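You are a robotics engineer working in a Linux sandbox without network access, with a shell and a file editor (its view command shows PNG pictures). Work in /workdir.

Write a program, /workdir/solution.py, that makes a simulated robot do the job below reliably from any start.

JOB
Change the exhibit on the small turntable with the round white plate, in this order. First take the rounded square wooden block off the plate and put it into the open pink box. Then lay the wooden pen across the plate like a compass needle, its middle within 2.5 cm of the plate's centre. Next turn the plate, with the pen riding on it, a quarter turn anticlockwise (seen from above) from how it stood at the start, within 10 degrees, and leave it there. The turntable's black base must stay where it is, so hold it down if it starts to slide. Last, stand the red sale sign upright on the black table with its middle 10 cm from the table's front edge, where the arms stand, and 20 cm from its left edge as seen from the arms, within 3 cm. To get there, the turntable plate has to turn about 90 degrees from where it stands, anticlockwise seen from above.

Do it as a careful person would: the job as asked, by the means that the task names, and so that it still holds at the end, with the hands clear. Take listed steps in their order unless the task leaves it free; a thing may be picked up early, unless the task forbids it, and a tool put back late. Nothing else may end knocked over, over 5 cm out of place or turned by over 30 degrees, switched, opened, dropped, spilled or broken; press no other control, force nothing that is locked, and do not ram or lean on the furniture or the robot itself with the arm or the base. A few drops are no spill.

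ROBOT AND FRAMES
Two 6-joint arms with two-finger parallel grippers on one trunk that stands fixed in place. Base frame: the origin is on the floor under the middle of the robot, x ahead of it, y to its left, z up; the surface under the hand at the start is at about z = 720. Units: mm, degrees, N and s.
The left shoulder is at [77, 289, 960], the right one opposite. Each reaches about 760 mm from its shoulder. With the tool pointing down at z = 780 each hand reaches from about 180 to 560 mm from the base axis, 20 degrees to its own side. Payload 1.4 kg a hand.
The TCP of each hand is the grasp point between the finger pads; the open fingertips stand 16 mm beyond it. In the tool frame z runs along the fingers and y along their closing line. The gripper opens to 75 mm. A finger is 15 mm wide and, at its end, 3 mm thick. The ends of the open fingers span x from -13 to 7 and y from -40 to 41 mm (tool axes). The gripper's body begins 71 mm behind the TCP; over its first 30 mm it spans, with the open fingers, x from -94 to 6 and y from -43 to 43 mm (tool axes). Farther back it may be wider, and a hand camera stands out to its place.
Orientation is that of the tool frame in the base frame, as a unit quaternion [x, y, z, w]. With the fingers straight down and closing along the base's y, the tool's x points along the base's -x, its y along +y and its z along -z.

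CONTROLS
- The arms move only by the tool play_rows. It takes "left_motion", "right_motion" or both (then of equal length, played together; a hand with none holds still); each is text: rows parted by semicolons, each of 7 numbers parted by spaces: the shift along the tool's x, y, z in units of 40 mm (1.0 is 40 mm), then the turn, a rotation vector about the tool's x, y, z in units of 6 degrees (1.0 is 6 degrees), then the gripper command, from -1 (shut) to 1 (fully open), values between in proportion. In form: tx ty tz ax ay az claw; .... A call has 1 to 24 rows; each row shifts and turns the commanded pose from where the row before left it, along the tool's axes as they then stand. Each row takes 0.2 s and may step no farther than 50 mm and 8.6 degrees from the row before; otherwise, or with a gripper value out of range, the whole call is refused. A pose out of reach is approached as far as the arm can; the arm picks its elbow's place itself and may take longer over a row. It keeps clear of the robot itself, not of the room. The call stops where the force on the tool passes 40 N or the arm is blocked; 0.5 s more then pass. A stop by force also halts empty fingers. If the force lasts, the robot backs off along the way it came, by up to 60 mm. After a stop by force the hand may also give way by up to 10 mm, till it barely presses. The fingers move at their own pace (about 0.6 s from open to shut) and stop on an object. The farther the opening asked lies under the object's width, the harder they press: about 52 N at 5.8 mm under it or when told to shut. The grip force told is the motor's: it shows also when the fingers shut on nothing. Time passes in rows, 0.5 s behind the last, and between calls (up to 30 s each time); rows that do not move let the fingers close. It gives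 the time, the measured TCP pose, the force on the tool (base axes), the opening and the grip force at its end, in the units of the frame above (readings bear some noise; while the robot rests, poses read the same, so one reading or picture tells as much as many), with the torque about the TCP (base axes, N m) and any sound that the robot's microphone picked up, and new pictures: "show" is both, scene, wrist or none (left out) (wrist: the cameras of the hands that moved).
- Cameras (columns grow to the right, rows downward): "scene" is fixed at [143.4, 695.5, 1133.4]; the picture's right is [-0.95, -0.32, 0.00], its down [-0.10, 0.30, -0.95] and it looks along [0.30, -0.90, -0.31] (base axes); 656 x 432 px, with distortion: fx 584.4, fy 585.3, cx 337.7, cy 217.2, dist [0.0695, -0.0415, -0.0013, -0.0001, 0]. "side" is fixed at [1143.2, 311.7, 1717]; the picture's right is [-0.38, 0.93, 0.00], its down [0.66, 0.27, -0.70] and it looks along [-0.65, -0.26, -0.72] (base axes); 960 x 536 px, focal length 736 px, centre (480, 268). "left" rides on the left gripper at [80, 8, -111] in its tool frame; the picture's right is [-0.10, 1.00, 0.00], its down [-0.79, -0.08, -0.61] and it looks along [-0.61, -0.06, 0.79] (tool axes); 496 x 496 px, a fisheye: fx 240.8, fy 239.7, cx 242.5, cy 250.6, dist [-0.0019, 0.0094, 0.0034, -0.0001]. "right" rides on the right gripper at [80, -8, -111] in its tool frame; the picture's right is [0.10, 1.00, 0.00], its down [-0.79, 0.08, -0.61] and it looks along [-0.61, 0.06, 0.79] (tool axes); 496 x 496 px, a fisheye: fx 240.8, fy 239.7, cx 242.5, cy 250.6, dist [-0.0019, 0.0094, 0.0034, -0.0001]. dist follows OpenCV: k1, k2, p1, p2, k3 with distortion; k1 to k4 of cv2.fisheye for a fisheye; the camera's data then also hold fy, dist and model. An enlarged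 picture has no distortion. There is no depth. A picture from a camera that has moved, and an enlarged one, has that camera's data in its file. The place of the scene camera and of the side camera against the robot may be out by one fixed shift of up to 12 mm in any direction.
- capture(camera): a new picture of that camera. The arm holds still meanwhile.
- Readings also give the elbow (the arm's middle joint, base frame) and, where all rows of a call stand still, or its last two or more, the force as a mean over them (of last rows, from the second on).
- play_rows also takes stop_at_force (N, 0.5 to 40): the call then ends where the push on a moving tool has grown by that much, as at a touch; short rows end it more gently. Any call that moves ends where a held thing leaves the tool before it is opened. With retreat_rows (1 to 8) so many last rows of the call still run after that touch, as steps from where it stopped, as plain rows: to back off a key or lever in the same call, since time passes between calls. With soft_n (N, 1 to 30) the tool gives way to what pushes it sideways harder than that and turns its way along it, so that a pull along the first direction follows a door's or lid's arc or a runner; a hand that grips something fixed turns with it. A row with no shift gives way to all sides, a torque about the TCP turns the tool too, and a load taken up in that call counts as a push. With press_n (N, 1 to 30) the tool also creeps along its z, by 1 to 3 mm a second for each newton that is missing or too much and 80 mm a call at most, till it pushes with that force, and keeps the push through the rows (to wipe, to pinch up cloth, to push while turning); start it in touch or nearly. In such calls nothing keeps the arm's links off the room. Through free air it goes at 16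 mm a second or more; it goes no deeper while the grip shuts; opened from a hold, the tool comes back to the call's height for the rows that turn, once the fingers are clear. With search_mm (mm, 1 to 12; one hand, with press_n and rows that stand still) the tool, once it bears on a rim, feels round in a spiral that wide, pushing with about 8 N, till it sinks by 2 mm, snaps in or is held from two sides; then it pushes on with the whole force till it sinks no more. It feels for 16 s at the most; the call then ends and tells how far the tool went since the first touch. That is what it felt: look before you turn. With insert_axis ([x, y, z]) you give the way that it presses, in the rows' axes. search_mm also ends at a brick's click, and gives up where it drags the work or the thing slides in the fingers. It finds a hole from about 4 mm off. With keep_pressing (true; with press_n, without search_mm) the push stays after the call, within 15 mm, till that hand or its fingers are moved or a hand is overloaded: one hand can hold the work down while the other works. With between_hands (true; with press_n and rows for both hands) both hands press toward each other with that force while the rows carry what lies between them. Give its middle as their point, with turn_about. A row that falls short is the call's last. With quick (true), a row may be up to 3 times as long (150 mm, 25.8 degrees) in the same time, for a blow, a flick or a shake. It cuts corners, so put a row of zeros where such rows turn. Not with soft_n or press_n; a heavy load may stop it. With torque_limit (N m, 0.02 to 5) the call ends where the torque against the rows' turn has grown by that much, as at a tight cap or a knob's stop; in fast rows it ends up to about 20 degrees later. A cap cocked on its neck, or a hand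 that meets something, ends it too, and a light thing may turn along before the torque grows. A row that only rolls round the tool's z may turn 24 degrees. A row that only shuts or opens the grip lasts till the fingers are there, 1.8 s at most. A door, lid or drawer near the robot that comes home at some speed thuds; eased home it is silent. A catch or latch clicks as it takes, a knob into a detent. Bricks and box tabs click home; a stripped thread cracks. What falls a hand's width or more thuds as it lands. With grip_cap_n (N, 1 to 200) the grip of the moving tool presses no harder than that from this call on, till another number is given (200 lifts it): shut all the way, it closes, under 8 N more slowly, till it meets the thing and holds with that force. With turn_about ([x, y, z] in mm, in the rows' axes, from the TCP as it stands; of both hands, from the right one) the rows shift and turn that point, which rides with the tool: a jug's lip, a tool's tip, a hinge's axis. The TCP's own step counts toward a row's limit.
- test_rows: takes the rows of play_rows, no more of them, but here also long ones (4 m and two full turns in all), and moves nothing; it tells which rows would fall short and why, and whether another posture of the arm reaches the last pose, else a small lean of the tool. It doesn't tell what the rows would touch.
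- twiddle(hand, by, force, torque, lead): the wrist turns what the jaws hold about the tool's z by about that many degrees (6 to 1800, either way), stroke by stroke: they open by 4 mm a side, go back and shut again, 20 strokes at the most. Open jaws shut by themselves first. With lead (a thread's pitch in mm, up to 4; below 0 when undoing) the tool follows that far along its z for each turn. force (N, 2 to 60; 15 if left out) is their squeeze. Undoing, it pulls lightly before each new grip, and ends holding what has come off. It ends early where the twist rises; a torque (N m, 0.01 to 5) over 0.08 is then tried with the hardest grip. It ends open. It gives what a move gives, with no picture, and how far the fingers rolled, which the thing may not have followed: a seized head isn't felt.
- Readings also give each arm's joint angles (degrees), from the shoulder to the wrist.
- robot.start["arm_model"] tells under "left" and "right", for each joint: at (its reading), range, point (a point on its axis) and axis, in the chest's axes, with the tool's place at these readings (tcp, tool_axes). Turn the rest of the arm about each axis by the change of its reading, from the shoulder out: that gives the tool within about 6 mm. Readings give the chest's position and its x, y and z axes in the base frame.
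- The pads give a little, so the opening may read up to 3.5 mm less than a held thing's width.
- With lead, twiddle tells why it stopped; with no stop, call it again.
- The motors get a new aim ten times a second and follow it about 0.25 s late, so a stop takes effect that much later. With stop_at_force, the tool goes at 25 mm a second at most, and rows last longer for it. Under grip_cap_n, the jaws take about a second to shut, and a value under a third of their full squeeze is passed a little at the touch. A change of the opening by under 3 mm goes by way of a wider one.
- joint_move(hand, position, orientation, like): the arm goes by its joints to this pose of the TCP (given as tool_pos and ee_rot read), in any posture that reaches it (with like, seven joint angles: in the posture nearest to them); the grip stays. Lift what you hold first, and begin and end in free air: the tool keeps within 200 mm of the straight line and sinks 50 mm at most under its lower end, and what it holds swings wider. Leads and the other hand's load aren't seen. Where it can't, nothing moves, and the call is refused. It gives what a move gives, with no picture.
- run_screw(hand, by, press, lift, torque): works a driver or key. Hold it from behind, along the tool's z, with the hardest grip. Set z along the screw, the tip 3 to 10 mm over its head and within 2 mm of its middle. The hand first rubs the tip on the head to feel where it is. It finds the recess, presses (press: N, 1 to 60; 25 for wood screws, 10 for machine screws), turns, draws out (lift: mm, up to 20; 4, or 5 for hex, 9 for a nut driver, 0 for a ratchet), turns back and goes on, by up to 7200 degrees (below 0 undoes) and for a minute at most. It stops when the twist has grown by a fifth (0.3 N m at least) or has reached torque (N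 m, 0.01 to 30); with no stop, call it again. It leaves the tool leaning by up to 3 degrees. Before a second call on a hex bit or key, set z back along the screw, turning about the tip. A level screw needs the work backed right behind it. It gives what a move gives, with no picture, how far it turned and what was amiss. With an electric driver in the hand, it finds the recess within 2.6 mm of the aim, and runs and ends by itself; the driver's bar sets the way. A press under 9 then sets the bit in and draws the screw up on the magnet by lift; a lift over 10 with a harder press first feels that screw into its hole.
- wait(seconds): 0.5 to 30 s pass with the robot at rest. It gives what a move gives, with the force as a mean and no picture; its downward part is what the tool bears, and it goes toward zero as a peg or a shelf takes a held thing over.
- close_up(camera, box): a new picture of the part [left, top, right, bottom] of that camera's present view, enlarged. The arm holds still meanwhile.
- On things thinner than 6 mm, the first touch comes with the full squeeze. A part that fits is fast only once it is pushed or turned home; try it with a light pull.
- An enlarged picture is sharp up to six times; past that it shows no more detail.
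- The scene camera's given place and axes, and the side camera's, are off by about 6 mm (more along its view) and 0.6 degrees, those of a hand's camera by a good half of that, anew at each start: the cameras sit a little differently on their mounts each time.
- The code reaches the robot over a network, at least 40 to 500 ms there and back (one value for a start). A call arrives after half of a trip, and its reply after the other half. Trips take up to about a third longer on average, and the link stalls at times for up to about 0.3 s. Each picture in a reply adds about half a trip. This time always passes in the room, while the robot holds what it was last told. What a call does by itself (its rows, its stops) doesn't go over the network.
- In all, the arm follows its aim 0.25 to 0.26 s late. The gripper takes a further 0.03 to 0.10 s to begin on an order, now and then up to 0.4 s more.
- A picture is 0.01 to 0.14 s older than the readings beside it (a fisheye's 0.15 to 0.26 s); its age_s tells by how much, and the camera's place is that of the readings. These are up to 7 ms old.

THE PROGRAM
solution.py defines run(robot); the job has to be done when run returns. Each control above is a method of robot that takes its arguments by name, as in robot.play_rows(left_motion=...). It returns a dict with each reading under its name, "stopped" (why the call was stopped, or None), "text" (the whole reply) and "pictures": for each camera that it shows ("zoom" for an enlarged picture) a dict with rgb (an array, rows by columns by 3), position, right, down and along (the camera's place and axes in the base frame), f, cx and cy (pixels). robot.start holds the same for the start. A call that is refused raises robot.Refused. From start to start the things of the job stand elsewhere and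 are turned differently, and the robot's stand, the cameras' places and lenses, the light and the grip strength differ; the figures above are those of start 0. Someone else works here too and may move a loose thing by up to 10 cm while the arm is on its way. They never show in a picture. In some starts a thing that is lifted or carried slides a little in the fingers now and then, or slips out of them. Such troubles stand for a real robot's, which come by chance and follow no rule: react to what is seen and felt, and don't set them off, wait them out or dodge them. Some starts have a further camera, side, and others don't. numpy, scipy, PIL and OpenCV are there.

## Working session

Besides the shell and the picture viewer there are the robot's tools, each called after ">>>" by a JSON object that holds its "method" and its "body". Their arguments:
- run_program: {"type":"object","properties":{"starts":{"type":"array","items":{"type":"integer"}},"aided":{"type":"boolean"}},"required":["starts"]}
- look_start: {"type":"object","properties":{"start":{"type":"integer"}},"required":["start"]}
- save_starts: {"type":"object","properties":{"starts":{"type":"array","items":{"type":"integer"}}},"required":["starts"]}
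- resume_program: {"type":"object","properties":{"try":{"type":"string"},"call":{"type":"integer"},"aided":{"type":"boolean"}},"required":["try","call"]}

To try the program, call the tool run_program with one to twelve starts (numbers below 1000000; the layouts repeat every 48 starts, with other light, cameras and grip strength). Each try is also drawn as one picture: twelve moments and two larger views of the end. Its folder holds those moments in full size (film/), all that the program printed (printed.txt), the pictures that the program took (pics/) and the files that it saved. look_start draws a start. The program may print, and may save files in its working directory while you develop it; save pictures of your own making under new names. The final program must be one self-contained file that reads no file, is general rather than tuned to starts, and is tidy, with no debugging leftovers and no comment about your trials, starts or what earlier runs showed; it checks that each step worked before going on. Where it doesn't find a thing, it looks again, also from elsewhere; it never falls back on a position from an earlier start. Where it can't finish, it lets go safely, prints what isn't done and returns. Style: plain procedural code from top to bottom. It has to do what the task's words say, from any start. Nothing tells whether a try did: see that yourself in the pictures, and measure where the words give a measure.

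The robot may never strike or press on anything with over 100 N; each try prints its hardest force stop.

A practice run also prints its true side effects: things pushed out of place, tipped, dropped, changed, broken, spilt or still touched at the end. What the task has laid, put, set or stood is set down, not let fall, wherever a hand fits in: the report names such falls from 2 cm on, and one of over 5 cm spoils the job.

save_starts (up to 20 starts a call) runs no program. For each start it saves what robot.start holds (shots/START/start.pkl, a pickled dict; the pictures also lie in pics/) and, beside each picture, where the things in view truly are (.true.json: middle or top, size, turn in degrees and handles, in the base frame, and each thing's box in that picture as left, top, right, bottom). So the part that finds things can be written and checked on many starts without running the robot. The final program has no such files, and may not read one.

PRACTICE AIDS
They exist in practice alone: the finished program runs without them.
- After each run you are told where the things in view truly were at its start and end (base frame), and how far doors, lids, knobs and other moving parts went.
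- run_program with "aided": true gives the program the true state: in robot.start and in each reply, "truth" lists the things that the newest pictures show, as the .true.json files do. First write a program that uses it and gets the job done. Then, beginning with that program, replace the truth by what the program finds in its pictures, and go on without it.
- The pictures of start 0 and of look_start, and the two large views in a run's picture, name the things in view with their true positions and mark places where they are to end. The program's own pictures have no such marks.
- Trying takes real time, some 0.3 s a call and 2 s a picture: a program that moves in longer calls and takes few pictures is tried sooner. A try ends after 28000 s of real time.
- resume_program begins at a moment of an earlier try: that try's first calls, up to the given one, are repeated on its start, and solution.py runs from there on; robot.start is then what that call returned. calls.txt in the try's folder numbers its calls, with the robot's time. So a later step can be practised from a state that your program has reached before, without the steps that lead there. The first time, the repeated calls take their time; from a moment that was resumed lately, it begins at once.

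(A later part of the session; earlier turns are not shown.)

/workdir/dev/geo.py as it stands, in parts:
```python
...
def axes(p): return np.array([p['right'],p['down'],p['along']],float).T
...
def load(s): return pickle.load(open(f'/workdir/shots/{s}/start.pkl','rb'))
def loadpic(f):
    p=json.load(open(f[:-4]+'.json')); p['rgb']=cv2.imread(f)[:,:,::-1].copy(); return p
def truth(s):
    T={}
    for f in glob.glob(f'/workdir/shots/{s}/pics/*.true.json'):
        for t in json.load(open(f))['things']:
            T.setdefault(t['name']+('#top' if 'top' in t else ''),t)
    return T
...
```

```bash
cd /workdir; ls runs/004_start0 runs/004_start0/pics runs/004_start0/film; cut -c1-330 runs/004_start0/printed.txt | tail -n +2; python3 - <<'E'
import cv2,glob,numpy as np
fs=sorted(glob.glob('/workdir/runs/004_start0/pics/*zoom*.png'))
ims=[cv2.imread(f) for f in fs]
print([i.shape for i in ims])
ims=[cv2.resize(i,None,fx=560/max(i.shape[:2]),fy=560/max(i.shape[:2]),interpolation=cv2.INTER_AREA) for i in ims]
ims=[cv2.copyMakeBorder(i,0,560-i.shape[0],0,560-i.shape[1],0) for i in ims]
while len(ims)%4: ims.append(ims[0]*0)
cv2.imwrite('/workdir/dev/o.png',np.vstack([np.hstack(ims[i:i+4]) for i in range(0,len(ims),4)]))
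E
```

```text
runs/004_start0:
calls.txt
film
film.png
pics
printed.txt
solution.py

runs/004_start0/film:
00_0s.png
01_6s.png
02_6s.png
03_12s.png
04_17s.png
05_18s.png
06_18s.png
07_23s.png
08_28s.png
09_30s.png
10_30s.png
11_31s.png

runs/004_start0/pics:
000_left.json
000_left.png
000_right.json
000_right.png
000_scene.json
000_scene.png
000_side.json
000_side.png
001_zoom.json
001_zoom.png
002_zoom.json
002_zoom.png
003_zoom.json
003_zoom.png
004_zoom.json
004_zoom.png
005_zoom.json
005_zoom.png
006_zoom.json
006_zoom.png
024_left.json
024_left.png
024_scene.json
024_scene.png
034_left.json
034_left.png
034_scene.json
034_scene.png
035_zoom.json
035_zoom.png
036_left.json
036_left.png
036_scene.json
036_scene.png
{'position': array([ 143.4,  695.5, 1133.4]), 'right': array([-0.9477, -0.3192,  0.    ]), 'down': array([-0.1002,  0.2976, -0.9494]), 'along': array([ 0.3031, -0.8997, -0.314 ]), 'f': 1710.7, 'cx': 685.2, 'cy': 123.0, 'age_s': 0.033, 'rgb': (437, 656, 3)}
{'position': array([ 143.4,  695.5, 1133.4]), 'right': array([-0.9477, -0.3192,  0.    ]), 'down': array([-0.1002,  0.2976, -0.9494]), 'along': array([ 0.3031, -0.8997, -0.314 ]), 'f': 2258.7, 'cx': 376.8, 'cy': -42.5, 'age_s': 0.094, 'rgb': (437, 656, 3)}
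{'position': array([ 143.4,  695.5, 1133.4]), 'right': array([-0.9477, -0.3192,  0.    ]), 'down': array([-0.1002,  0.2976, -0.9494]), 'along': array([ 0.3031, -0.8997, -0.314 ]), 'f': 2571.7, 'cx': 733.2, 'cy': -361.9, 'age_s': 0.098, 'rgb': (437, 656, 3)}
{'position': array([1143.2,  311.7, 1717. ]), 'right': array([-0.3753,  0.9269,  0.    ]), 'down': array([ 0.6634,  0.2686, -0.6983]), 'along': array([-0.6473, -0.2621, -0.7158]), 'f': 3431.9, 'cx': 666.4, 'cy': -9.3, 'age_s': 0.095, 'rgb': (536, 960, 3)}
{'position': array([1143.2,  311.7, 1717. ]), 'right': array([-0.3753,  0.9269,  0.    ]), 'down': array([ 0.6634,  0.2686, -0.6983]), 'along': array([-0.6473, -0.2621, -0.7158]), 'f': 3946.7, 'cx': 185.2, 'cy': -359.1, 'age_s': 0.059, 'rgb': (536, 960, 3)}
{'position': array([ 327.9, -236.3, 1039.2]), 'right': array([-0.0953,  0.9954, -0.005 ]), 'down': array([0.7829, 0.078 , 0.6172]), 'along': array([ 0.6148,  0.055 , -0.7868]), 'f': 451.9, 'cx': -99.9, 'cy': 448.0, 'age_s': 0.17, 'rgb': (496, 496, 3)}
1.88 times; it has an f, cx and cy of its own
start t 0.0 [317.8  98.5 929.5] [-0.6 -0.1 -0.2] F [0.2, 1.0, 0.6] T [0.0, 0.0, 0.0] gap 75.1 0.1 q [33.5, 20.3, 0.0, 92.1, 67.2, 89.5, 33.3] None
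zero t 3.6 [317.8  98.5 929.5] [-0.6 -0.1 -0.2] F [0.6, -0.4, 1.1] T [-0.03, 0.01, 0.0] gap 75.1 0.1 q [33.5, 20.3, 0.0, 92.1, 67.2, 89.5, 33.3] None
zero t 4.6 [317.8  98.5 929.5] [-0.6 -0.1 -0.2] F [-0.1, -0.1, 0.1] T [0.0, 0.02, 0.0] gap 75.1 0.1 q [33.5, 20.3, 0.0, 92.1, 67.2, 89.5, 33.3] None
zero t 5.6 [317.8  98.5 929.5] [-0.6 -0.1 -0.2] F [0.5, 0.7, 1.3] T [0.03, -0.03, -0.01] gap 75.1 0.1 q [33.5, 20.3, 0.0, 92.1, 67.2, 89.5, 33.3] None
clock: 5.6
left_tool_pos: [317.8, 98.5, 929.5]
left_ee_rot: [0.002, 1.0, -0.005, 0.001]
left_wrist_force: [0.5, 0.7, 1.3]
left_mean force: [-0.62, 0.16, 0.05]
left_wrist_torque: [0.03, -0.03, -0.01]
left_finger_gap: 75.1
left_gripper_force: 0.1
left_joint angles: [33.5, 20.3, 0.0, 92.1, 67.2, 89.5, 33.3]
left_elbow: [152.9, 238.0, 1207.9]
right_tool_pos: [408.4, -230.0, 928.5]
right_ee_rot: [0.001, 1.0, -0.003, 0.004]
right_wrist_force: [-0.2, 1.7, 1.0]
right_mean force: [0.03, -0.27, 0.07]
right_wrist_torque: [0.02, -0.01, 0.0]
right_finger_gap: 75.1
right_gripper_force: 0.1
right_joint angles: [10.3, 28.5, 0.0, 80.5, 70.7, 90.4, 10.4]
right_elbow: [203.9, -274.0, 1191.9]
left joints allow a turn about the tool's z of: [160.0, -80.0]
chest position: [0.1, 0.1, 960.1]
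chest axes: [[1.0, 0.0, 0.0], [0.0, 1.0, 0.0], [0.0, 0.0, 1.0]]
y+2 t 6.6 [318.5  99.5 929.4] [-0.7 -0.1 -0.1] F [0.3, -1.1, 0.6] T [0.01, 0.0, 0.02] gap 75.1 0.1 q [33.3, 20.3, 0.0, 92.1, 67.2, 89.5, 33.2] None
y+2 t 7.6 [317.6 101.1 928.4] [-0.5  0.1 -0.1] F [1.1, -2.0, -0.2] T [0.04, 0.0, 0.05] gap 75.1 0.0 q [33.2, 20.2, 0.0, 92.4, 67.2, 89.5, 33.1] None
y+2 t 8.6 [317.4 103.2 927.6] [-0.3  0.3 -0.1] F [3.2, -3.5, 1.3] T [0.05, 0.05, 0.05] gap 75.1 0.0 q [32.9, 20.2, 0.0, 92.7, 67.1, 89.5, 32.9] None
y+2 t 9.6 [317.7 105.3 926.9] [-0.3  0.3 -0.1] F [2.6, -2.7, 1.9] T [0.01, 0.06, 0.02] gap 75.1 0.0 q [32.6, 20.2, 0.0, 92.9, 67.1, 89.5, 32.5] None
x+40 t 10.6 [356.4 106.  930.8] [-0.8 -0.6 -0.1] F [-7.1, 3.9, -2.2] T [-0.01, -0.05, 0.05] gap 75.1 0.0 q [29.5, 26.3, 0.0, 83.2, 69.6, 89.5, 29.4] None
x+40 t 11.6 [396.4 108.4 932.3] [-0.8 -0.6 -0.1] F [-9.3, 3.7, -2.5] T [-0.05, -0.05, 0.04] gap 75.1 0.1 q [26.6, 34.6, 0.0, 70.1, 74.4, 89.6, 26.5] None
x+40 t 12.5 [436.3 106.9 934. ] [-0.8 -0.7 -0.1] F [-12.0, 5.3, -4.2] T [-0.05, -0.1, 0.05] gap 75.1 0.0 q [24.6, 45.4, 0.0, 51.7, 82.0, 89.6, 24.5] None
x+40 t 13.6 [460.8 105.1 933. ] [-1.1 -1.8 -0.1] F [-13.5, 6.0, -4.2] T [-0.07, -0.21, 0.03] gap 75.1 0.1 q [23.5, 52.9, 0.0, 38.2, 86.8, 89.6, 23.5] None
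zero t 14.5 [461.4 104.8 933.5] [-1.3 -1.9  0. ] F [-8.6, 2.9, -2.2] T [-0.08, -0.16, 0.04] gap 75.1 0.1 q [23.5, 52.9, 0.0, 38.1, 86.7, 89.6, 23.5] None
z-40 t 15.5 [456.2 106.9 886. ] [-0.2  0.6 -0.1] F [12.0, -6.3, 0.2] T [0.07, 0.06, 0.05] gap 75.1 0.0 q [23.5, 52.9, 0.0, 49.3, 78.2, 89.6, 23.5] None
z-40 t 16.6 [458.1 105.5 850.1] [-0.5 -0.1 -0.1] F [5.8, -2.2, 1.5] T [0.05, 0.07, 0.04] gap 75.1 0.1 q [23.6, 53.0, 0.0, 57.2, 69.4, 89.6, 23.5] None
zero t 17.6 [457.9 105.5 850.1] [-0.5 -0.1 -0.1] F [4.9, -2.6, 0.7] T [0.06, 0.0, 0.04] gap 75.1 0.1 q [23.6, 53.0, 0.0, 57.2, 69.5, 89.6, 23.5] None
z+40 t 18.8 [456.9 107.3 882.5] [-0.2  0.3 -0.1] F [-2.6, 0.8, -1.8] T [0.05, -0.04, 0.06] gap 75.1 0.0 q [23.5, 52.7, 0.0, 50.4, 77.1, 89.6, 23.4] None
z+40 t 19.9 [459.8 106.6 933. ] [-1.1 -1.6 -0.1] F [-7.7, 3.7, -2.8] T [-0.03, -0.07, -0.01] gap 75.1 0.0 q [23.5, 52.6, 0.0, 38.8, 86.7, 89.7, 23.3] None
x-40 t 20.9 [421.6 107.9 927.2] [-0.3 -0.1 -0.2] F [9.1, -3.5, 3.0] T [-0.02, -0.01, -0.03] gap 75.1 0.0 q [25.2, 41.8, 0.0, 59.6, 78.4, 89.7, 25.1] None
x-40 t 21.9 [379.2 107.9 926.7] [-0.3  0.  -0.3] F [8.0, -3.7, 1.3] T [0.02, 0.1, -0.06] gap 75.1 0.0 q [27.8, 31.7, 0.0, 76.1, 72.0, 89.6, 27.5] None
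x-40 t 22.8 [339.8 109.2 925.8] [-0.3  0.1 -0.2] F [5.6, -2.9, 1.2] T [0.02, 0.04, -0.03] gap 75.1 0.1 q [30.4, 23.6, 0.0, 88.3, 67.9, 89.6, 30.1] None
x-40 t 23.8 [300.3 108.  927.5] [-0.5  0.1 -0.3] F [4.7, -3.2, 1.2] T [0.04, 0.08, 0.0] gap 75.1 0.1 q [33.8, 16.3, 0.0, 97.9, 65.6, 89.5, 33.5] None
wait t 26.6 [299.9 108.  927.4] [-0.3  0.2 -0.3] F [2.9, -2.1, 0.1] T [0.0, 0.04, -0.01] gap 75.1 0.1 q [33.9, 16.3, 0.0, 97.9, 65.7, 89.5, 33.6] None
{'stopped': None, 'text': 'left hand would fall short: row 1 (row 1: joint 4 at its end (1 is at the shoulder); short by 239.0 mm and 0.0 degrees; no clear posture reaches the last pose from here)', 'left hand would fall short': 'row 1 (row 1: joint 4 at its end (1 is at the shoulder); short by 239.0 mm and 0.0 degrees; no clear
m t 28.1 [360.8 169.9 929.5] [-0.7 -0.7 -0.1] F [-7.4, 3.1, -2.3] T [-0.03, -0.07, 0.05] gap 75.1 0.1 q [20.5, 21.1, 0.0, 90.8, 67.2, 89.6, 20.4] None
shut t 30.2 [361.9 170.8 929.8] [-0.7 -0.8 -0.2] F [-2.6, 0.8, 0.3] T [0.05, -0.04, 0.01] gap 0.0 36.9 q [20.3, 21.1, 0.0, 90.8, 67.1, 89.6, 20.1] None
[(437, 656, 3), (437, 656, 3), (437, 656, 3), (536, 960, 3), (536, 960, 3), (496, 496, 3), (437, 656, 3)]
```

View /workdir/dev/o.png

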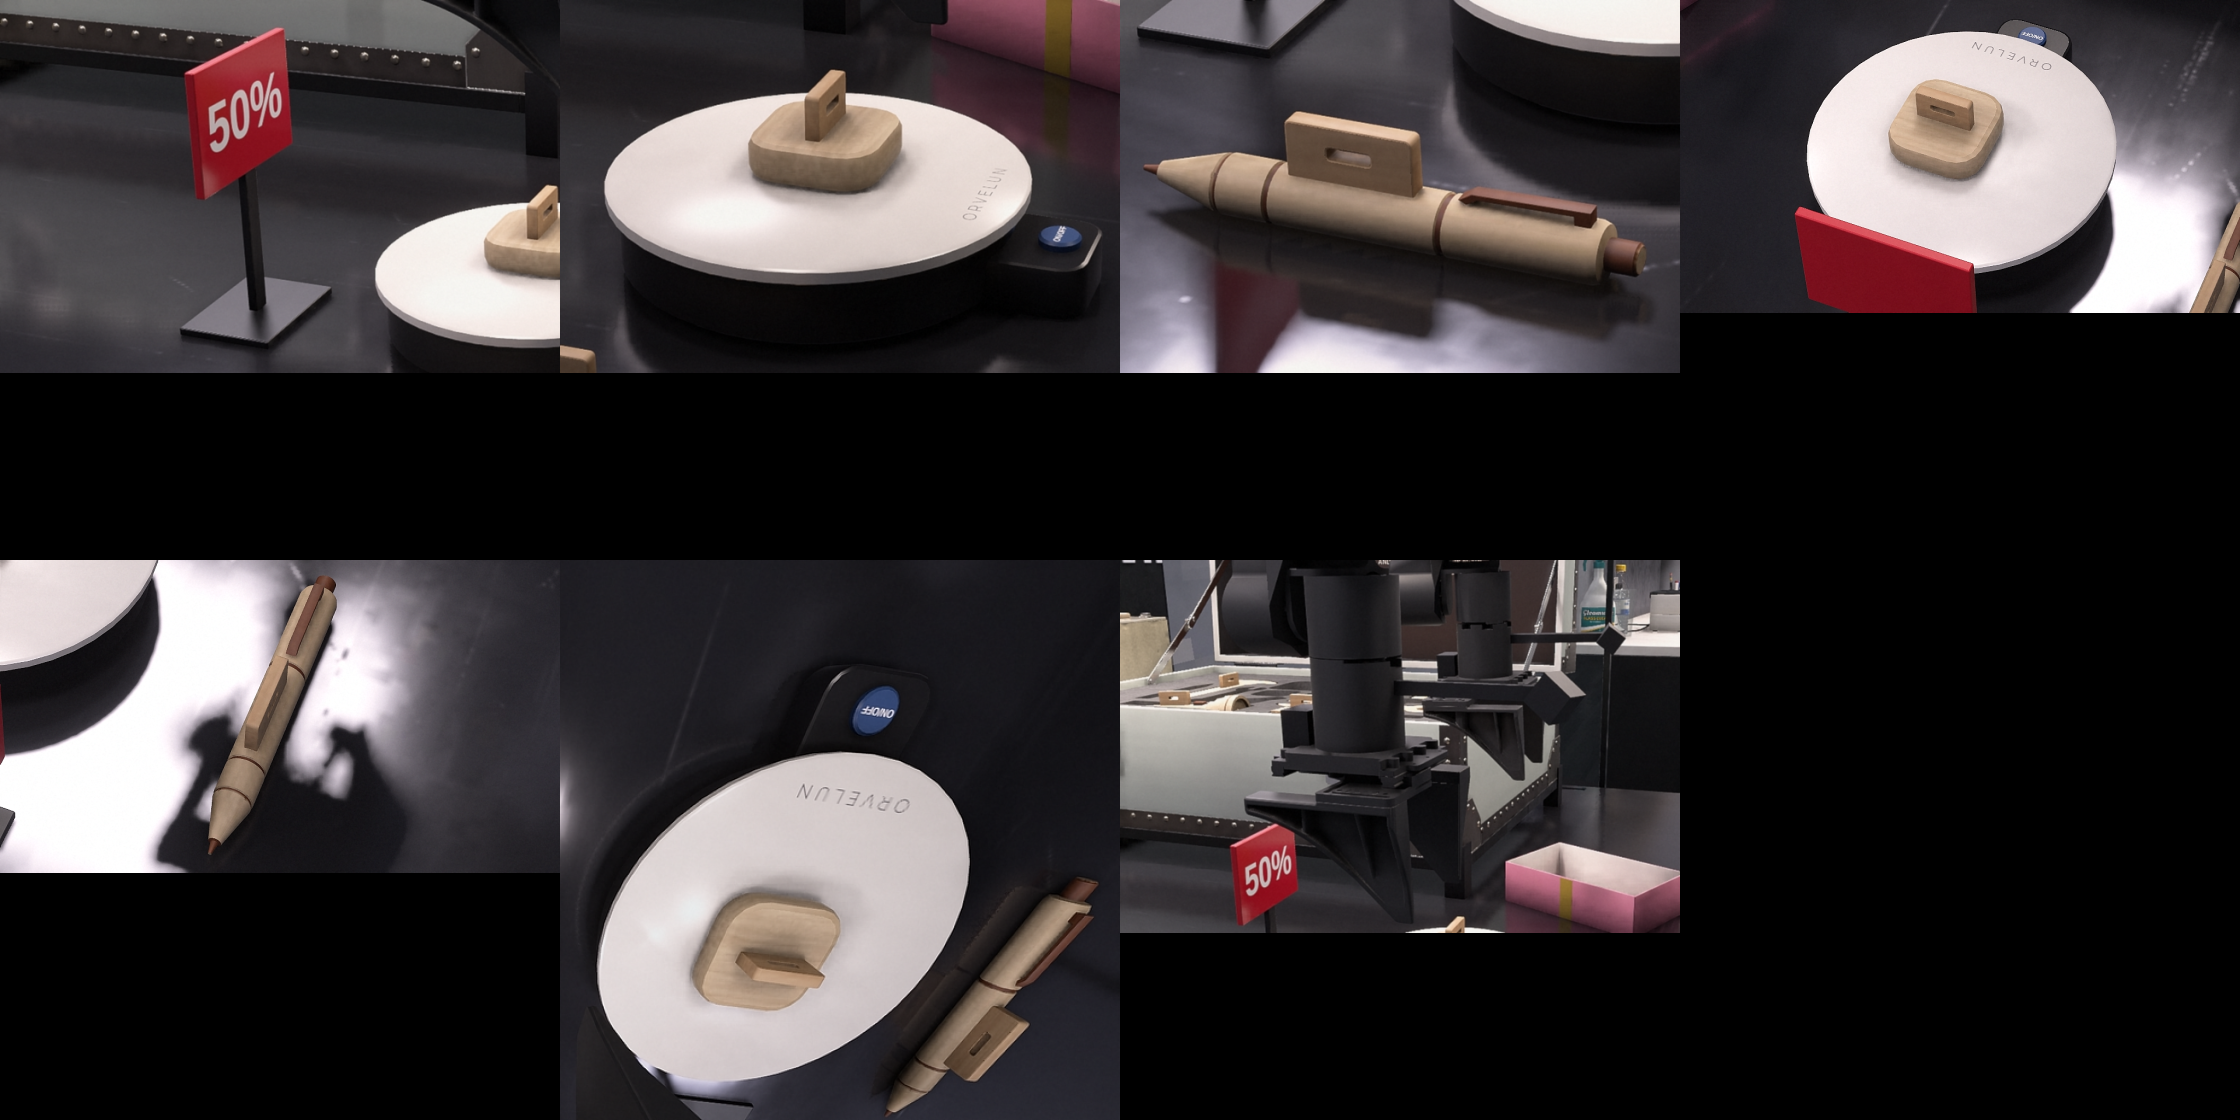

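```bash
cd /workdir; cat >> dev/geo.py <<'E'
def ray(p,uv,R=None):
    R=axes(p) if R is None else R
    uv=np.atleast_2d(np.array(uv,float)); x=(uv[:,0]-p['cx'])/p['f']; y=(uv[:,1]-p['cy'])/p.get('fy',p['f'])
    if p.get('model')=='fisheye':
        d=np.hypot(x,y)+1e-12; th=d.copy(); k=p['dist']
        for _ in range(8): th=d/(1+k[0]*th**2+k[1]*th**4+k[2]*th**6+k[3]*th**8)
        q=np.c_[x/d*np.sin(th),y/d*np.sin(th),np.cos(th)]
    else:
        if 'dist' in p:
            k1,k2,p1,p2,k3=p['dist']; x0,y0=x.copy(),y.copy()
            for _ in range(8):
                r2=x*x+y*y; g=1+k1*r2+k2*r2**2+k3*r2**3
                x,y=(x0-2*p1*x*y-p2*(r2+2*x*x))/g,(y0-p1*(r2+2*y*y)-2*p2*x*y)/g
        q=np.c_[x,y,np.ones_like(x)]
    return q@R.T
def hit(p,uv,axis,val,R=None,c=None):
    c=np.array(p['position'],float) if c is None else c
    d=ray(p,uv,R); return c+d*((val-c[axis])/d[:,axis])[:,None]
E
python3 - <<'E'
import sys; sys.path.insert(0,'/workdir/dev')
from geo import *
np.set_printoptions(precision=1,suppress=True)
D='/workdir/runs/004_start0/pics/'
k=656/560
def U(pts,ox,oy,k=k): return (np.array(pts,float)-[ox,oy]+.5)*k-.5
p=loadpic(D+'001_zoom.png')
print('foot',hit(p,U([(181,328),(268,340),(331,287),(252,277)],0,0),2,724))
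p=loadpic(D+'003_zoom.png')
print('pen',hit(p,U([(1145,168),(1160,168),(1213,180),(1264,192),(1440,222),(1606,250),(1645,260),(1284,122),(1284,177),(1418,138),(1418,196),(1462,192),(1596,206)],1120,0),1,128))
p=loadpic(D+'002_zoom.png')
print('plate',hit(p,U([(605,182),(1031,182),(818,272),(818,94)],560,0),2,762))
p=loadpic(D+'035_zoom.png')
print(p['f'],p['cx'],p['cy'])
im=p['rgb'][:,:,::-1]; im=np.clip((im/255.)**0.6*255,0,255).astype(np.uint8)
a=cv2.resize(im[80:437,120:580],None,fx=2,fy=2,interpolation=cv2.INTER_CUBIC)
im=cv2.imread(D+'001_zoom.png'); im=np.clip((im/255.)**0.6*255,0,255).astype(np.uint8)
b=cv2.resize(im[20:420,190:410],None,fx=714/400,fy=714/400,interpolation=cv2.INTER_CUBIC)
cv2.imwrite('/workdir/dev/o.png',np.hstack([a,b[:714]]))
E
```

```text
foot [[633.8  12.3 724. ]
 [575.4   9.2 724. ]
 [574.6 -68.7 724. ]
 [631.1 -65.8 724. ]]
pen [[553.8 128.  738.5]
 [547.7 128.  739.6]
 [526.9 128.  738.9]
 [507.1 128.  738. ]
 [441.1 128.  739.5]
 [382.1 128.  740.9]
 [368.6 128.  740. ]
 [497.3 128.  766.6]
 [498.9 128.  745.4]
 [447.6 128.  769.6]
 [448.7 128.  747.8]
 [432.5 128.  752.4]
 [385.2 128.  756.5]]
plate [[ 520.2  -27.2  762. ]
 [ 335.8  -89.3  762. ]
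 [ 397.2   24.5  762. ]
 [ 465.1 -158.   762. ]]
1074.8 423.8 358.7
```

View /workdir/dev/o.png

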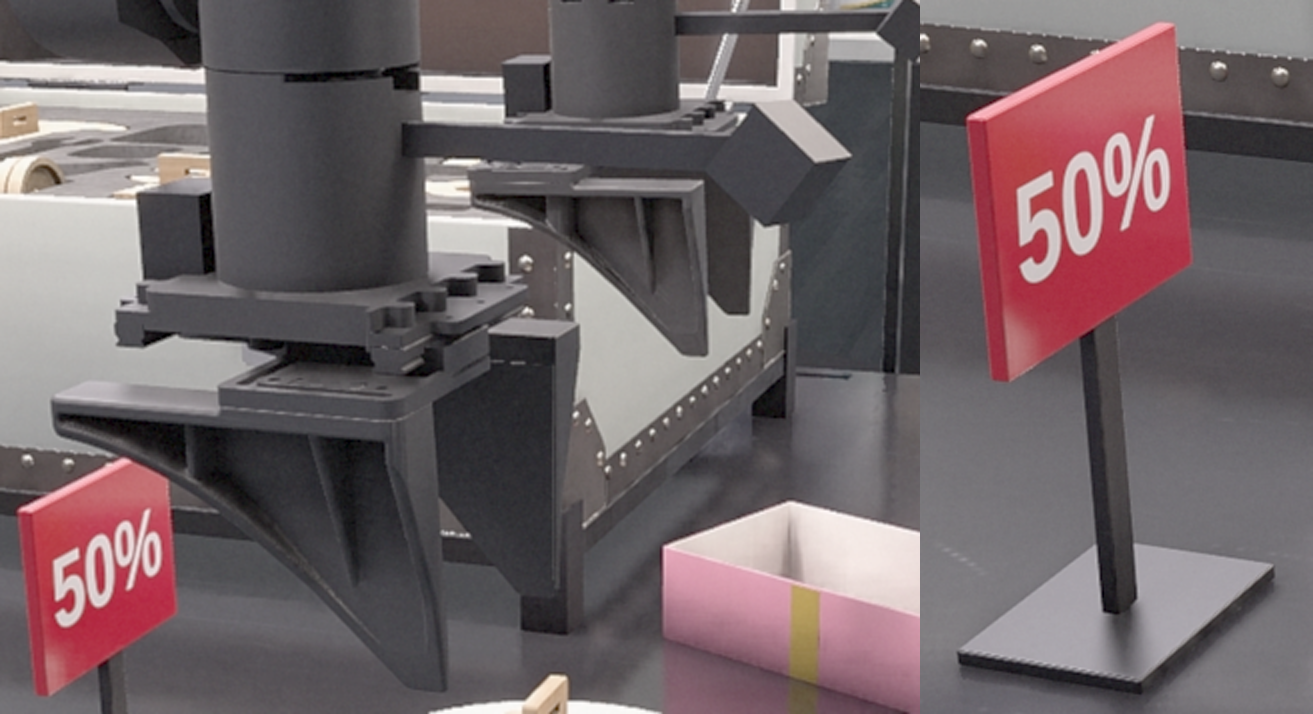

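```bash
cd /workdir; python3 - <<'E'
import sys; sys.path.insert(0,'/workdir/dev')
from geo import *
np.set_printoptions(precision=1,suppress=True)
D='/workdir/runs/004_start0/pics/'
p=loadpic(D+'035_zoom.png')
pts=np.array([(446,691),(404,688),(355,635),(300,575),(245,515),(190,478),(130,455),(55,435),(80,383),(434,400),(437,550)])
uv=(pts+.5)/2-.5+[120,80]
P=hit(p,uv,1,169.9+39); print(P-P[0]+[-6,0,-16])
print(P[0])
pts=np.array([(765,226),(850,157),(790,100),(707,170)]); uv=(pts+.5)/2-.5+[120,80]
print('cam',hit(p,uv,1,169.9+12)-P[0]+[-6,0,-16])
p=loadpic(D+'001_zoom.png'); k=714/400
pts=np.array([(1010,381),(1192,263),(1175,24),(983,122)]); uv=(pts-[920,0]+.5)/k-.5+[190,20]
print('board',hit(p,uv,0,601))
pts=np.array([(1010,381),(992,379),(967,116),(983,122),(1142,694),(1142,683),(958,655),(958,665)]); uv=(pts-[920,0]+.5)/k-.5+[190,20]
print('board',hit(p,uv,1,25))
pts=np.array([(1103,612),(1123,614),(1137,604),(1080,340),(1100,328)]); uv=(pts-[920,0]+.5)/k-.5+[190,20]
print('post',hit(p,uv,1,-22))
E
```

```text
[[ -6.    0.  -16. ]
 [  6.1   0.  -16.7]
 [ 19.8   0.   -3.3]
 [ 35.2   0.   11.9]
 [ 50.7   0.   27. ]
 [ 66.5   0.   35.8]
 [ 84.3   0.   40.6]
 [107.1  -0.   44.2]
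 [ 98.    0.   59.4]
 [ -4.7   0.   62.9]
 [ -4.5   0.   23. ]]
[352.5 208.9 921.8]
cam [[ -82.9  -27.   106.9]
 [-103.6  -27.   124.7]
 [ -88.4  -27.   137.6]
 [ -67.8  -27.   119.9]]
board [[601.   23.6 817.3]
 [601.  -76.9 817.7]
 [601.  -76.3 893.4]
 [601.   25.6 892.7]]
board [[600.1  25.  818. ]
 [605.8  25.  817.8]
 [606.2  25.  893.7]
 [601.4  25.  892.4]
 [565.8  25.  727.7]
 [565.6  25.  731.1]
 [625.5  25.  730.1]
 [625.8  25.  726.9]]
post [[606.7 -22.  724.7]
 [599.9 -22.  725.1]
 [594.8 -22.  729.2]
 [607.2 -22.  811.9]
 [600.2 -22.  816.5]]
```

```bash
cd /workdir; cat > dev/kin.py <<'E'
import numpy as np
from scipy.spatial.transform import Rotation as Rot
DOWN=np.diag([-1.,1.,-1.])
def Rz(a): return Rot.from_euler('z',a,degrees=True).as_matrix()
def Ry(a): return Rot.from_euler('y',a,degrees=True).as_matrix()
def Rx(a): return Rot.from_euler('x',a,degrees=True).as_matrix()
def ori(yaw,pitch=0,roll=0): return Rz(yaw)@Rx(roll)@Ry(-pitch)@DOWN
LIM=np.array([[-148,173],[-88,118],[2,175],[-88,88],[2,178],[-118,118.]])
def ik(h,p,R):
    s=1 if h=='left' else -1
    base=np.array([60,300*s,960.])
    W=p-166.4*R[:,2]-44*R[:,0]
    d=W-base; az=np.arctan2(d[1],d[0]); u=np.array([np.cos(az),np.sin(az),0]); m=np.array([-u[1],u[0],0])
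    z=R[:,2]; lat=np.arcsin(np.clip(z@m,-1,1)); l=z-m*(z@m); l/=np.linalg.norm(l)+1e-9
    J4=W-74*l; r=(J4-base)@u-20; hh=J4[2]-960; D=np.hypot(r,hh)
    slack=516.2-D
    c=np.clip((D*D-264**2-252.2**2)/(2*264*252.2),-1,1); e=np.arccos(c)
    q2=np.arctan2(r,hh)-np.arctan2(252.2*np.sin(e),264+252.2*np.cos(e))
    q3=np.degrees(e)+13.8; q2=np.degrees(q2)
    q4=(np.degrees(np.arctan2(l@u,l[2]))%360)-q2-q3
    a5=np.cross(l,m)
    a5=-a5 if False else a5
    q6=np.degrees(np.arctan2(R[:,1]@a5,-R[:,0]@a5))
    q=np.array([-s*np.degrees(az),q2,q3,q4,90+s*np.degrees(lat),s*q6])
    margin=np.min(np.minimum(q-LIM[:,0],LIM[:,1]-q))
    return q,slack,margin,W,J4
if __name__=='__main__':
    import pickle
    np.set_printoptions(precision=1,suppress=True)
    for s in (0,24):
        d=pickle.load(open(f'/workdir/shots/{s}/start.pkl','rb'))
        for h in('left','right'):
            print(ik(h,np.array(d[h+'_tool_pos']),Rot.from_quat(d[h+'_ee_rot']).as_matrix())[:3],d[h+'_joint angles'])
E
python3 dev/kin.py
```

```text
(array([ 33.6,  20.4,  92. ,  67.2,  89.6, -33.3]), np.float64(115.51915634907408), np.float64(20.76809999944605)) [33.5, 20.3, 0.0, 92.1, 67.2, 89.5, 33.3]
(array([ 10.3,  28.4,  80.6,  70.6,  90.4, -10.4]), np.float64(85.23182654114623), np.float64(17.41243360220156)) [10.3, 28.5, 0.0, 80.5, 70.7, 90.4, 10.4]
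(array([ 22.5,  23.2,  88.2,  68.5,  90. , -22.3]), np.float64(104.83719912701446), np.float64(19.476953771123064)) [22.5, 23.2, 0.0, 88.2, 68.5, 90.0, 22.3]
(array([-36. ,  24.3,  86.4,  68.7,  90.4,  35.7]), np.float64(100.15655426405499), np.float64(19.300841652982427)) [-35.9, 24.3, 0.0, 86.4, 68.7, 90.5, -35.7]
```

```bash
cd /workdir; sed -i 's/,s\*q6\])/,-s*q6])/' dev/kin.py; cat > dev/reach.py <<'E'
import sys; sys.path.insert(0,'/workdir/dev')
from kin import *; from geo import truth
np.set_printoptions(precision=0,suppress=True)
for s in range(48):
    T=truth(s); c=np.array(T['sale sign']['centre']); tt=T['show turntable top#top']['top']
    out=[]
    for h in('left','right'):
        best=None
        for psi in range(0,91,5):
            for sg in(1,-1):   # lean toward -y (sg=1) or +y
                for pitch in range(0,95,5):
                    yaw=-sg*(90-psi)
                    R=ori(yaw,pitch)
                    p=np.array([c[0],c[1]+sg*(35 if pitch>10 else 0),875.])
                    q,sl,mg,W,J4=ik(h,p,R)
                    if sl>10 and mg>5 and (best is None or pitch<best[2]): best=(psi,sg,pitch,W)
            if best: break
        out.append(best)
    print(s,c[:2],'tt',tt[:2],out)
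E
python3 dev/reach.py | sed 's/array//g'
```

```text
0 [600. -12.] tt [430.0, -50.0] [(0, 1, 70, ([600., 164., 973.])), (0, -1, 70, ([ 600., -188.,  973.]))]
1 [569. -31.] tt [430.0, -50.0] [(0, 1, 55, ([ 569.,  115., 1006.])), (0, -1, 50, ([ 569., -165., 1016.]))]
2 [606. -13.] tt [430.0, 0.0] [(0, 1, 75, ([606., 171., 961.])), (0, -1, 75, ([ 606., -197.,  961.]))]
3 [672.  37.] tt [430.0, -100.0] [(10, 1, 85, ([644., 231., 933.])), (15, -1, 80, ([ 632., -149.,  947.]))]
4 [651. -20.] tt [430.0, 0.0] [(5, 1, 85, ([637., 176., 933.])), (0, -1, 90, ([ 651., -221.,  919.]))]
5 [662.  78.] tt [430.0, -50.0] [(5, 1, 90, ([647., 279., 919.])), (15, -1, 80, ([ 622., -108.,  947.]))]
6 [529. 103.] tt [430.0, -50.0] [(0, -1, 0, ([ 529.,  147., 1041.])), (0, -1, 50, ([ 529.,  -31., 1016.]))]
7 [559. 141.] tt [430.0, -50.0] [(0, 1, 30, ([ 559.,  221., 1041.])), (0, -1, 65, ([559., -26., 985.]))]
8 [748. 127.] tt [480.0, 0.0] [(35, 1, 85, ([655., 295., 933.])), None]
9 [714. 154.] tt [430.0, 50.0] [(25, 1, 80, ([648., 331., 947.])), None]
10 [719.  94.] tt [430.0, 0.0] [(25, 1, 80, ([653., 271., 947.])), (45, -1, 85, ([604., -56., 933.]))]
11 [670. 161.] tt [430.0, -50.0] [(15, 1, 80, ([630., 347., 947.])), (30, -1, 90, ([587., -18., 919.]))]
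12 [579.  38.] tt [430.0, -50.0] [(0, 1, 55, ([ 579.,  184., 1006.])), (0, -1, 60, ([ 579., -119.,  996.]))]
13 [603.  53.] tt [430.0, -100.0] [(0, 1, 75, ([603., 237., 961.])), (0, -1, 75, ([ 603., -131.,  961.]))]
14 [668. 180.] tt [430.0, -50.0] [(15, 1, 80, ([628., 366., 947.])), (35, -1, 90, ([573.,   9., 919.]))]
15 [704. -64.] tt [430.0, -50.0] [(30, 1, 80, ([626., 106., 947.])), (20, -1, 80, ([ 651., -246.,  947.]))]
16 [651.  28.] tt [430.0, -50.0] [(5, 1, 80, ([637., 219., 947.])), (5, -1, 85, ([ 637., -168.,  933.]))]
17 [613. -75.] tt [430.0, -50.0] [(0, 1, 80, ([613., 116., 947.])), (5, -1, 65, ([ 601., -242.,  985.]))]
18 [638.  51.] tt [430.0, -100.0] [(5, 1, 80, ([624., 242., 947.])), (0, -1, 90, ([ 638., -150.,  919.]))]
19 [569. 215.] tt [430.0, 0.0] [(5, 1, 30, ([ 565.,  295., 1041.])), (0, -1, 90, ([569.,  14., 919.]))]
20 [592. 112.] tt [480.0, -100.0] [(5, 1, 55, ([ 582.,  258., 1006.])), (0, -1, 75, ([592., -72., 961.]))]
21 [753. 179.] tt [480.0, 0.0] [(40, 1, 80, ([653., 334., 947.])), None]
22 [ 642. -142.] tt [430.0, -100.0] [(15, 1, 85, ([600.,  49., 933.])), (10, -1, 80, ([ 615., -331.,  947.]))]
23 [643. 128.] tt [480.0, -50.0] [(10, 1, 75, ([617., 310., 961.])), (15, -1, 80, ([603., -58., 947.]))]
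24 [714. 182.] tt [480.0, -50.0] [(25, 1, 80, ([648., 359., 947.])), None]
25 [646. 127.] tt [480.0, -100.0] [(10, 1, 80, ([619., 316., 947.])), (15, -1, 80, ([606., -59., 947.]))]
26 [641. -66.] tt [430.0, -100.0] [(5, 1, 85, ([627., 130., 933.])), (5, -1, 80, ([ 627., -257.,  947.]))]
27 [596.  77.] tt [430.0, -100.0] [(0, 1, 75, ([596., 261., 961.])), (0, -1, 70, ([596., -99., 973.]))]
28 [677.  73.] tt [430.0, -50.0] [(10, 1, 85, ([649., 267., 933.])), (20, -1, 80, ([ 624., -109.,  947.]))]
29 [541. 104.] tt [430.0, -50.0] [(0, 1, 20, ([ 541.,  155., 1046.])), (0, -1, 55, ([ 541.,  -42., 1006.]))]
30 [585. -17.] tt [430.0, -100.0] [(0, 1, 60, ([585., 140., 996.])), (0, -1, 60, ([ 585., -174.,  996.]))]
31 [718. -37.] tt [430.0, -50.0] [(30, 1, 85, ([637., 138., 933.])), (25, -1, 85, ([ 650., -219.,  933.]))]
32 [646. 147.] tt [430.0, 0.0] [(10, 1, 80, ([619., 336., 947.])), (15, -1, 90, ([603., -49., 919.]))]
33 [595.  18.] tt [430.0, -50.0] [(0, 1, 65, ([595., 185., 985.])), (0, -1, 70, ([ 595., -158.,  973.]))]
34 [661. 101.] tt [480.0, -100.0] [(10, 1, 80, ([634., 290., 947.])), (15, -1, 85, ([619., -90., 933.]))]
35 [674. -43.] tt [430.0, -50.0] [(15, 1, 80, ([634., 143., 947.])), (10, -1, 85, ([ 646., -237.,  933.]))]
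36 [654.  21.] tt [430.0, -100.0] [(5, 1, 85, ([640., 217., 933.])), (5, -1, 85, ([ 640., -175.,  933.]))]
37 [627.  60.] tt [480.0, -100.0] [(5, 1, 75, ([614., 244., 961.])), (0, -1, 85, ([ 627., -137.,  933.]))]
38 [559. 187.] tt [430.0, -50.0] [(0, 1, 20, ([ 559.,  238., 1046.])), (0, -1, 75, ([559.,   3., 961.]))]
39 [659. 113.] tt [430.0, 0.0] [(10, 1, 80, ([632., 302., 947.])), (15, -1, 90, ([616., -83., 919.]))]
40 [694. -14.] tt [430.0, -100.0] [(20, 1, 80, ([641., 168., 947.])), (15, -1, 90, ([ 651., -210.,  919.]))]
41 [751. 138.] tt [480.0, 0.0] [(35, 1, 85, ([658., 306., 933.])), None]
42 [729.  70.] tt [430.0, -50.0] [(30, 1, 80, ([651., 240., 947.])), (45, -1, 85, ([614., -80., 933.]))]
43 [663. -64.] tt [430.0, -50.0] [(10, 1, 90, ([634., 135., 919.])), (5, -1, 85, ([ 649., -260.,  933.]))]
44 [738. 226.] tt [480.0, 0.0] [(35, 1, 85, ([645., 394., 933.])), None]
45 [612. -20.] tt [430.0, -50.0] [(0, 1, 75, ([612., 164., 961.])), (0, -1, 75, ([ 612., -204.,  961.]))]
46 [648. 206.] tt [430.0, 0.0] [(15, 1, 80, ([608., 392., 947.])), (35, -1, 90, ([553.,  35., 919.]))]
47 [608.  77.] tt [430.0, -100.0] [(5, 1, 65, ([596., 244., 985.])), (0, -1, 75, ([ 608., -107.,  961.]))]
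```

```bash
cd /workdir; sed '/^if __name__/,$d' dev/kin.py > dev/lib1.py; cat >> dev/lib1.py <<'E'
np.set_printoptions(precision=1,suppress=True,linewidth=200)
S={'grip':{'left':1,'right':1}}
def pose(h): r=S['r']; return np.array(r[h+'_tool_pos'],float),Rot.from_quat(r[h+'_ee_rot']).as_matrix()
def play(robot,h,way,grips=None,**kw):
    p0,R0=pose(h); rs=[]
    for i,(p,R) in enumerate(way):
        if grips is not None: S['grip'][h]=grips[i]
        rs.append(list(R0.T@(p-p0)/40)+list(Rot.from_matrix(R0.T@R).as_rotvec(degrees=True)/6)+[S['grip'][h]]); p0,R0=p,R
    for i in range(0,len(rs),24):
        S['r']=getattr(robot,'play_rows')(**{h+'_motion':'; '.join(' '.join('%.4f'%v for v in r) for r in rs[i:i+24])},**kw)
        if S['r']['stopped']: print('STOP',S['r']['stopped']); break
def move(robot,h,p,R,mm=30,fix=0,**kw):
    for k in range(1+fix):
        p0,R0=pose(h); rv=Rot.from_matrix(R0.T@R).as_rotvec()
        if k and np.linalg.norm(p-p0)<1.5: break
        n=max(1,int(np.ceil(max(np.linalg.norm(p-p0)/mm,np.degrees(np.linalg.norm(rv))/6))))
        play(robot,h,[(p0+(p-p0)*i/n,R0@Rot.from_rotvec(rv*i/n).as_matrix()) for i in range(1,n+1)],**kw)
    p0,R0=pose(h); r=S['r']
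    print('  move',h,p,'err',p0-p,Rot.from_matrix(R0@R.T).as_rotvec(degrees=True),'F',r[h+'_wrist_force'],'gap',r[h+'_finger_gap'])
def grip(robot,h,g):
    S['grip'][h]=g; play(robot,h,[pose(h)]*2); print('  grip',S['r'][h+'_finger_gap'],S['r'][h+'_gripper_force'])
LOG=[]
def look(robot,h,tag):
    r=robot.capture(camera=h); S['r']={**S['r'],**r}
    LOG.append((tag,h,{k:v for k,v in S['r'].items() if k!='text'}))
    pickle.dump(LOG,open('log.pkl','wb'))
def tr(robot,name):
    r=robot.capture(camera='side'); 
    for t in r['truth']:
        if t['name']==name and 'centre' in t: S[name]=t
    return S[name]
def rep(robot,*names):
    r=robot.capture(camera='side')
    for t in r['truth']:
        if t['name'] in names and 'centre' in t: print('   TRUE',t['name'],t['centre'],t.get('yaw'),t.get('tilt'),t.get('now'))
import pickle
def V(*a): return np.array(a,float)
E
cat > dev/exp2.py <<'E'
def best(h,cands):
    sc=[]
    for p,R,c in cands:
        q,sl,mg,W,J4=ik(h,p,R); sc.append(min(sl,25)+min(mg,15)*2-c-(1000 if sl<3 or mg<2 else 0))
    i=int(np.argmax(sc)); print('  best',ik(h,*cands[i][:2])[:3]); return cands[i][:2]
def run(robot):
    S['r']=robot.start
    for t in robot.start['truth']:
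        if 'centre' in t: S[t['name']]=t
    pl=V(*S['turntable plate']['centre']); up=V(0,0,1)
    move(robot,'left',V(330,200,920),ori(0,10)); look(robot,'left','survey')
    h='right'
    move(robot,h,V(350,-230,920),ori(0,10)); look(robot,h,'survey')
    b=tr(robot,'wooden soap bar'); g=V(*b['centre'][:2],800)
    R=ori(90,25)
    move(robot,h,g+up*60,R,fix=1); look(robot,h,'block hover')
    b=tr(robot,'wooden soap bar'); g=V(*b['centre'][:2],800)
    move(robot,h,g+up*25,R,fix=2); look(robot,h,'block low')
    move(robot,h,g,R,mm=10,fix=2); look(robot,h,'block at')
    grip(robot,h,-1); look(robot,h,'block shut'); rep(robot,'wooden soap bar','turntable plate')
    move(robot,h,g+up*35,R,mm=15); look(robot,h,'block lifted'); rep(robot,'wooden soap bar','turntable plate')
    bx=tr(robot,'gift box'); q=V(*bx['centre'][:2],762)
    p,R=best(h,[(q,ori(y,25),abs(y)/10) for y in range(-60,91,15)])
    move(robot,h,q+up*73,R,fix=1); look(robot,h,'box hover'); rep(robot,'wooden soap bar','gift box')
    move(robot,h,q,R,mm=10,fix=1); look(robot,h,'box at'); rep(robot,'wooden soap bar','gift box')
    grip(robot,h,0); move(robot,h,q+up*100,R); grip(robot,h,1); look(robot,h,'box after'); rep(robot,'wooden soap bar','gift box')
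    move(robot,h,V(330,-280,930),ori(0,10))
    h='left'
    b=tr(robot,'wooden pen'); g=V(*b['centre'][:2],761)+V(8,0,0)
    R=ori(0,25)
    move(robot,h,g+up*80,R,fix=1); look(robot,h,'pen hover')
    b=tr(robot,'wooden pen'); g=V(*b['centre'][:2],761)+V(8,0,0)
    move(robot,h,g+up*25,R,fix=2); look(robot,h,'pen low')
    move(robot,h,g,R,mm=10,fix=2); look(robot,h,'pen at')
    grip(robot,h,-1); look(robot,h,'pen shut'); rep(robot,'wooden pen')
    move(robot,h,g+up*70,R,mm=15); look(robot,h,'pen lifted'); rep(robot,'wooden pen')
    R=ori(-20,25); q=V(pl[0],pl[1],803)+Rz(-20)@V(8,0,0)
    move(robot,h,q+up*28,R,fix=1); look(robot,h,'plate hover'); rep(robot,'wooden pen')
    move(robot,h,q,R,mm=8,fix=1); look(robot,h,'plate at'); rep(robot,'wooden pen')
    grip(robot,h,0.3); move(robot,h,q+up*70,R,mm=15); look(robot,h,'plate after'); rep(robot,'wooden pen','turntable plate','show turntable')
    grip(robot,h,-1)
    R=ori(-30,20); tip=R@V(6,0,16)
    arc=lambda a,z: V(pl[0],pl[1],z)+Rz(a)@V(70,0,0)-tip
    move(robot,h,arc(70,830),R); move(robot,h,arc(70,775),R,fix=2); look(robot,h,'turn hover')
    for z in range(772,750,-3):
        p0,R0=pose(h); play(robot,h,[(p0-3*up,R0)]*3); print(z,pose(h)[0]+tip,S['r'].get('left_mean force'))
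    look(robot,h,'turn touch'); rep(robot,'wooden pen','turntable plate','show turntable')
    for a0 in (70,100,130):
        p0,R0=pose(h)
        play(robot,h,[(p0+arc(a,0)-arc(a0,0),R0) for a in np.arange(a0+5,a0+31,5)]); print(pose(h)[0]-arc(a0+30,762),S['r']['left_wrist_force']); rep(robot,'wooden pen','turntable plate','show turntable')
    look(robot,h,'turn end')
    move(robot,h,pose(h)[0]+up*100,R,mm=15); grip(robot,h,1); look(robot,h,'turn after'); rep(robot,'wooden pen','turntable plate','show turntable')
E
cat dev/lib1.py dev/exp2.py > solution.py
```

```text
(no output)
```

>>> {"method": "run_program", "body": {"starts": [0], "aided": true}}

```text
start 0: the program ran to its end; ended at 96 s after 92 calls; force stops 0; side effects: soap was dropped, not set down; picture: runs/005_start0/film.png
truly, at the start (base frame, mm): wooden soap bar middle [430.0, -60.0, 782.0], turned -90.0 degrees; gift box top [357.0, -353.0, 724.0], turned 156.0 degrees; wooden pen middle [468.0, 128.0, 741.0], turned 0.0 degrees; show turntable top top [430.0, -50.0, 762.0], turned -90.0 degrees; turntable plate middle [430.0, -50.0, 758.0], turned to 0.0 degrees (shut 0.0, open 360.0); sale sign middle [600.0, -12.0, 805.0], turned -90.0 degrees; display table front strip top [355.0, -300.0, 720.0], turned -90.0 degrees; show turntable middle [411.0, -50.0, 736.0], turned -90.0 degrees; gift box middle [357.0, -353.0, 746.0], turned 156.0 degrees; turntable key middle [318.0, -50.0, 745.0], slid to -0.0 (shut 0.0, open 3.0); near case latch middle [683.0, -324.0, 888.0], turned to 176.0 degrees (shut 0.0, open 176.0); wooden screwdriver middle [726.0, -445.0, 925.0], turned 180.0 degrees; large wooden spanner middle [737.0, -518.0, 931.0], turned 1.0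 degrees
truly, at the end (base frame, mm): wooden soap bar middle [356.0, -352.0, 743.0], turned -178.0 degrees; gift box top [357.0, -353.0, 724.0], turned 156.0 degrees; wooden pen middle [468.0, 136.0, 741.0], turned -2.0 degrees; show turntable top top [430.0, -50.0, 762.0], turned -9.0 degrees; turntable plate middle [430.0, -50.0, 758.0], turned to 81.0 degrees (shut 0.0, open 360.0); sale sign middle [600.0, -12.0, 805.0], turned -90.0 degrees; display table front strip top [355.0, -300.0, 720.0], turned -90.0 degrees; show turntable middle [411.0, -50.0, 736.0], turned -90.0 degrees; turntable key middle [318.0, -50.0, 745.0], slid to -0.0 (shut 0.0, open 3.0); gift box middle [357.0, -353.0, 746.0], turned 156.0 degrees; near case latch middle [683.0, -324.0, 888.0], turned to 176.0 degrees (shut 0.0, open 176.0)
truly, parts that move: turntable plate turns from 0 (shut) to 360 (open) degrees: 0 at the start, -8.3 to 81 on the way, 81 at the end; turntable key slides from 0 (shut) to 3 (open) mm: -0 at the start, -0 to -0 on the way, -0 at the end; near case latch turns from 0 (shut) to 176 (open) degrees: 176 at the start, 176 to 176 on the way, 176 at the end; near stay arm turns from -4 (shut) to 175 (open) degrees: -0 at the start, -0 to -0 on the way, -0 at the end
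, 741.0] -1.0 1 None
  move left [476. 128. 831.] err [ -6.1   2.5 -14.8] [0.8 1.7 0.1] F [0.1, 1.5, -2.1] gap 0.0
   TRUE wooden pen [468.0, 136.0, 741.0] -2.0 0 None
STOP stopped in row 1 (left hand): the held thing left the tool; the commanded pose is now the measured one
  move left [437.5 -52.7 831. ] err [3.6 1.9 1.8] [-0.5 -0.2  0.7] F [-6.8, 8.5, 0.3] gap 0.0
   TRUE wooden pen [468.0, 136.0, 741.0] -2.0 0 None
  move left [437.5 -52.7 803. ] err [-0.2  1.9 -1.5] [ 0.4  0.2 -0.1] F [1.9, -1.7, 1.1] gap 0.0
   TRUE wooden pen [468.0, 136.0, 741.0] -2.0 0 None
  grip 48.6 0.0
  move left [437.5 -52.7 873. ] err [ -1.5   2.7 -14.7] [ 1.2  1.  -0.4] F [-1.1, 0.9, -1.9] gap 48.6
   TRUE wooden pen [468.0, 136.0, 741.0] -2.0 0 None
   TRUE turntable plate [430.0, -50.0, 758.0] None None 0.2
   TRUE show turntable [411.0, -50.0, 736.0] -90.0 0 None
  grip 0.0 39.7
  move left [454.1  15.7 847.1] err [ 0.1 -0.3  2.5] [-0.1 -0.3  0.6] F [-5.3, 2.4, -2.3] gap 0.0
  move left [454.1  15.7 792.1] err [-1.   0.4 -2. ] [-0.2  0.2 -0.1] F [-1.7, 1.2, 1.6] gap 0.0
772 [452.5  16.4 770.7] [-1.79, 1.26, 1.27]
769 [454.   15.3 770.2] [-0.55, 0.05, 2.29]
766 [453.4  15.5 766.7] [-0.21, -0.33, 2.28]
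763 [454.5  15.  765.6] [0.2, -0.62, 3.33]
760 [455.2  14.3 765.4] [-0.85, 0.48, 3.32]
757 [458.1  12.4 765.4] [0.77, -0.51, 4.24]
754 [460.7  11.2 765.2] [1.2, -0.73, 4.83]
751 [462.2  10.5 765.3] [0.48, -0.16, 5.36]
   TRUE wooden pen [468.0, 136.0, 741.0] -2.0 0 None
   TRUE turntable plate [430.0, -50.0, 758.0] None None -8.3
   TRUE show turntable [411.0, -50.0, 736.0] -90.0 0 None
[17.2 -3.4  3.7] [4.0, -0.3, 4.6]
   TRUE wooden pen [468.0, 136.0, 741.0] -2.0 0 None
   TRUE turntable plate [430.0, -50.0, 758.0] None None 12.3
   TRUE show turntable [411.0, -50.0, 736.0] -90.0 0 None
[10.9  3.4  3.7] [1.3, -0.1, 6.1]
   TRUE wooden pen [468.0, 136.0, 741.0] -2.0 0 None
   TRUE turntable plate [430.0, -50.0, 758.0] None None 43.9
   TRUE show turntable [411.0, -50.0, 736.0] -90.0 0 None
[-0.5  1.1  3.4] [-3.8, 4.1, 6.0]
   TRUE wooden pen [468.0, 136.0, 741.0] -2.0 0 None
   TRUE turntable plate [430.0, -50.0, 758.0] None None 81.0
   TRUE show turntable [411.0, -50.0, 736.0] -90.0 0 None
  move left [363.9 -25.  882.5] err [ -2.    3.3 -25.9] [1.6 1.7 0.4] F [-4.2, 3.8, -2.5] gap 0.0
  grip 74.5 0.0
   TRUE wooden pen [468.0, 136.0, 741.0] -2.0 0 None
   TRUE turntable plate [430.0, -50.0, 758.0] None None 81.0
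   TRUE show turntable [411.0, -50.0, 736.0] -90.0 0 None
```

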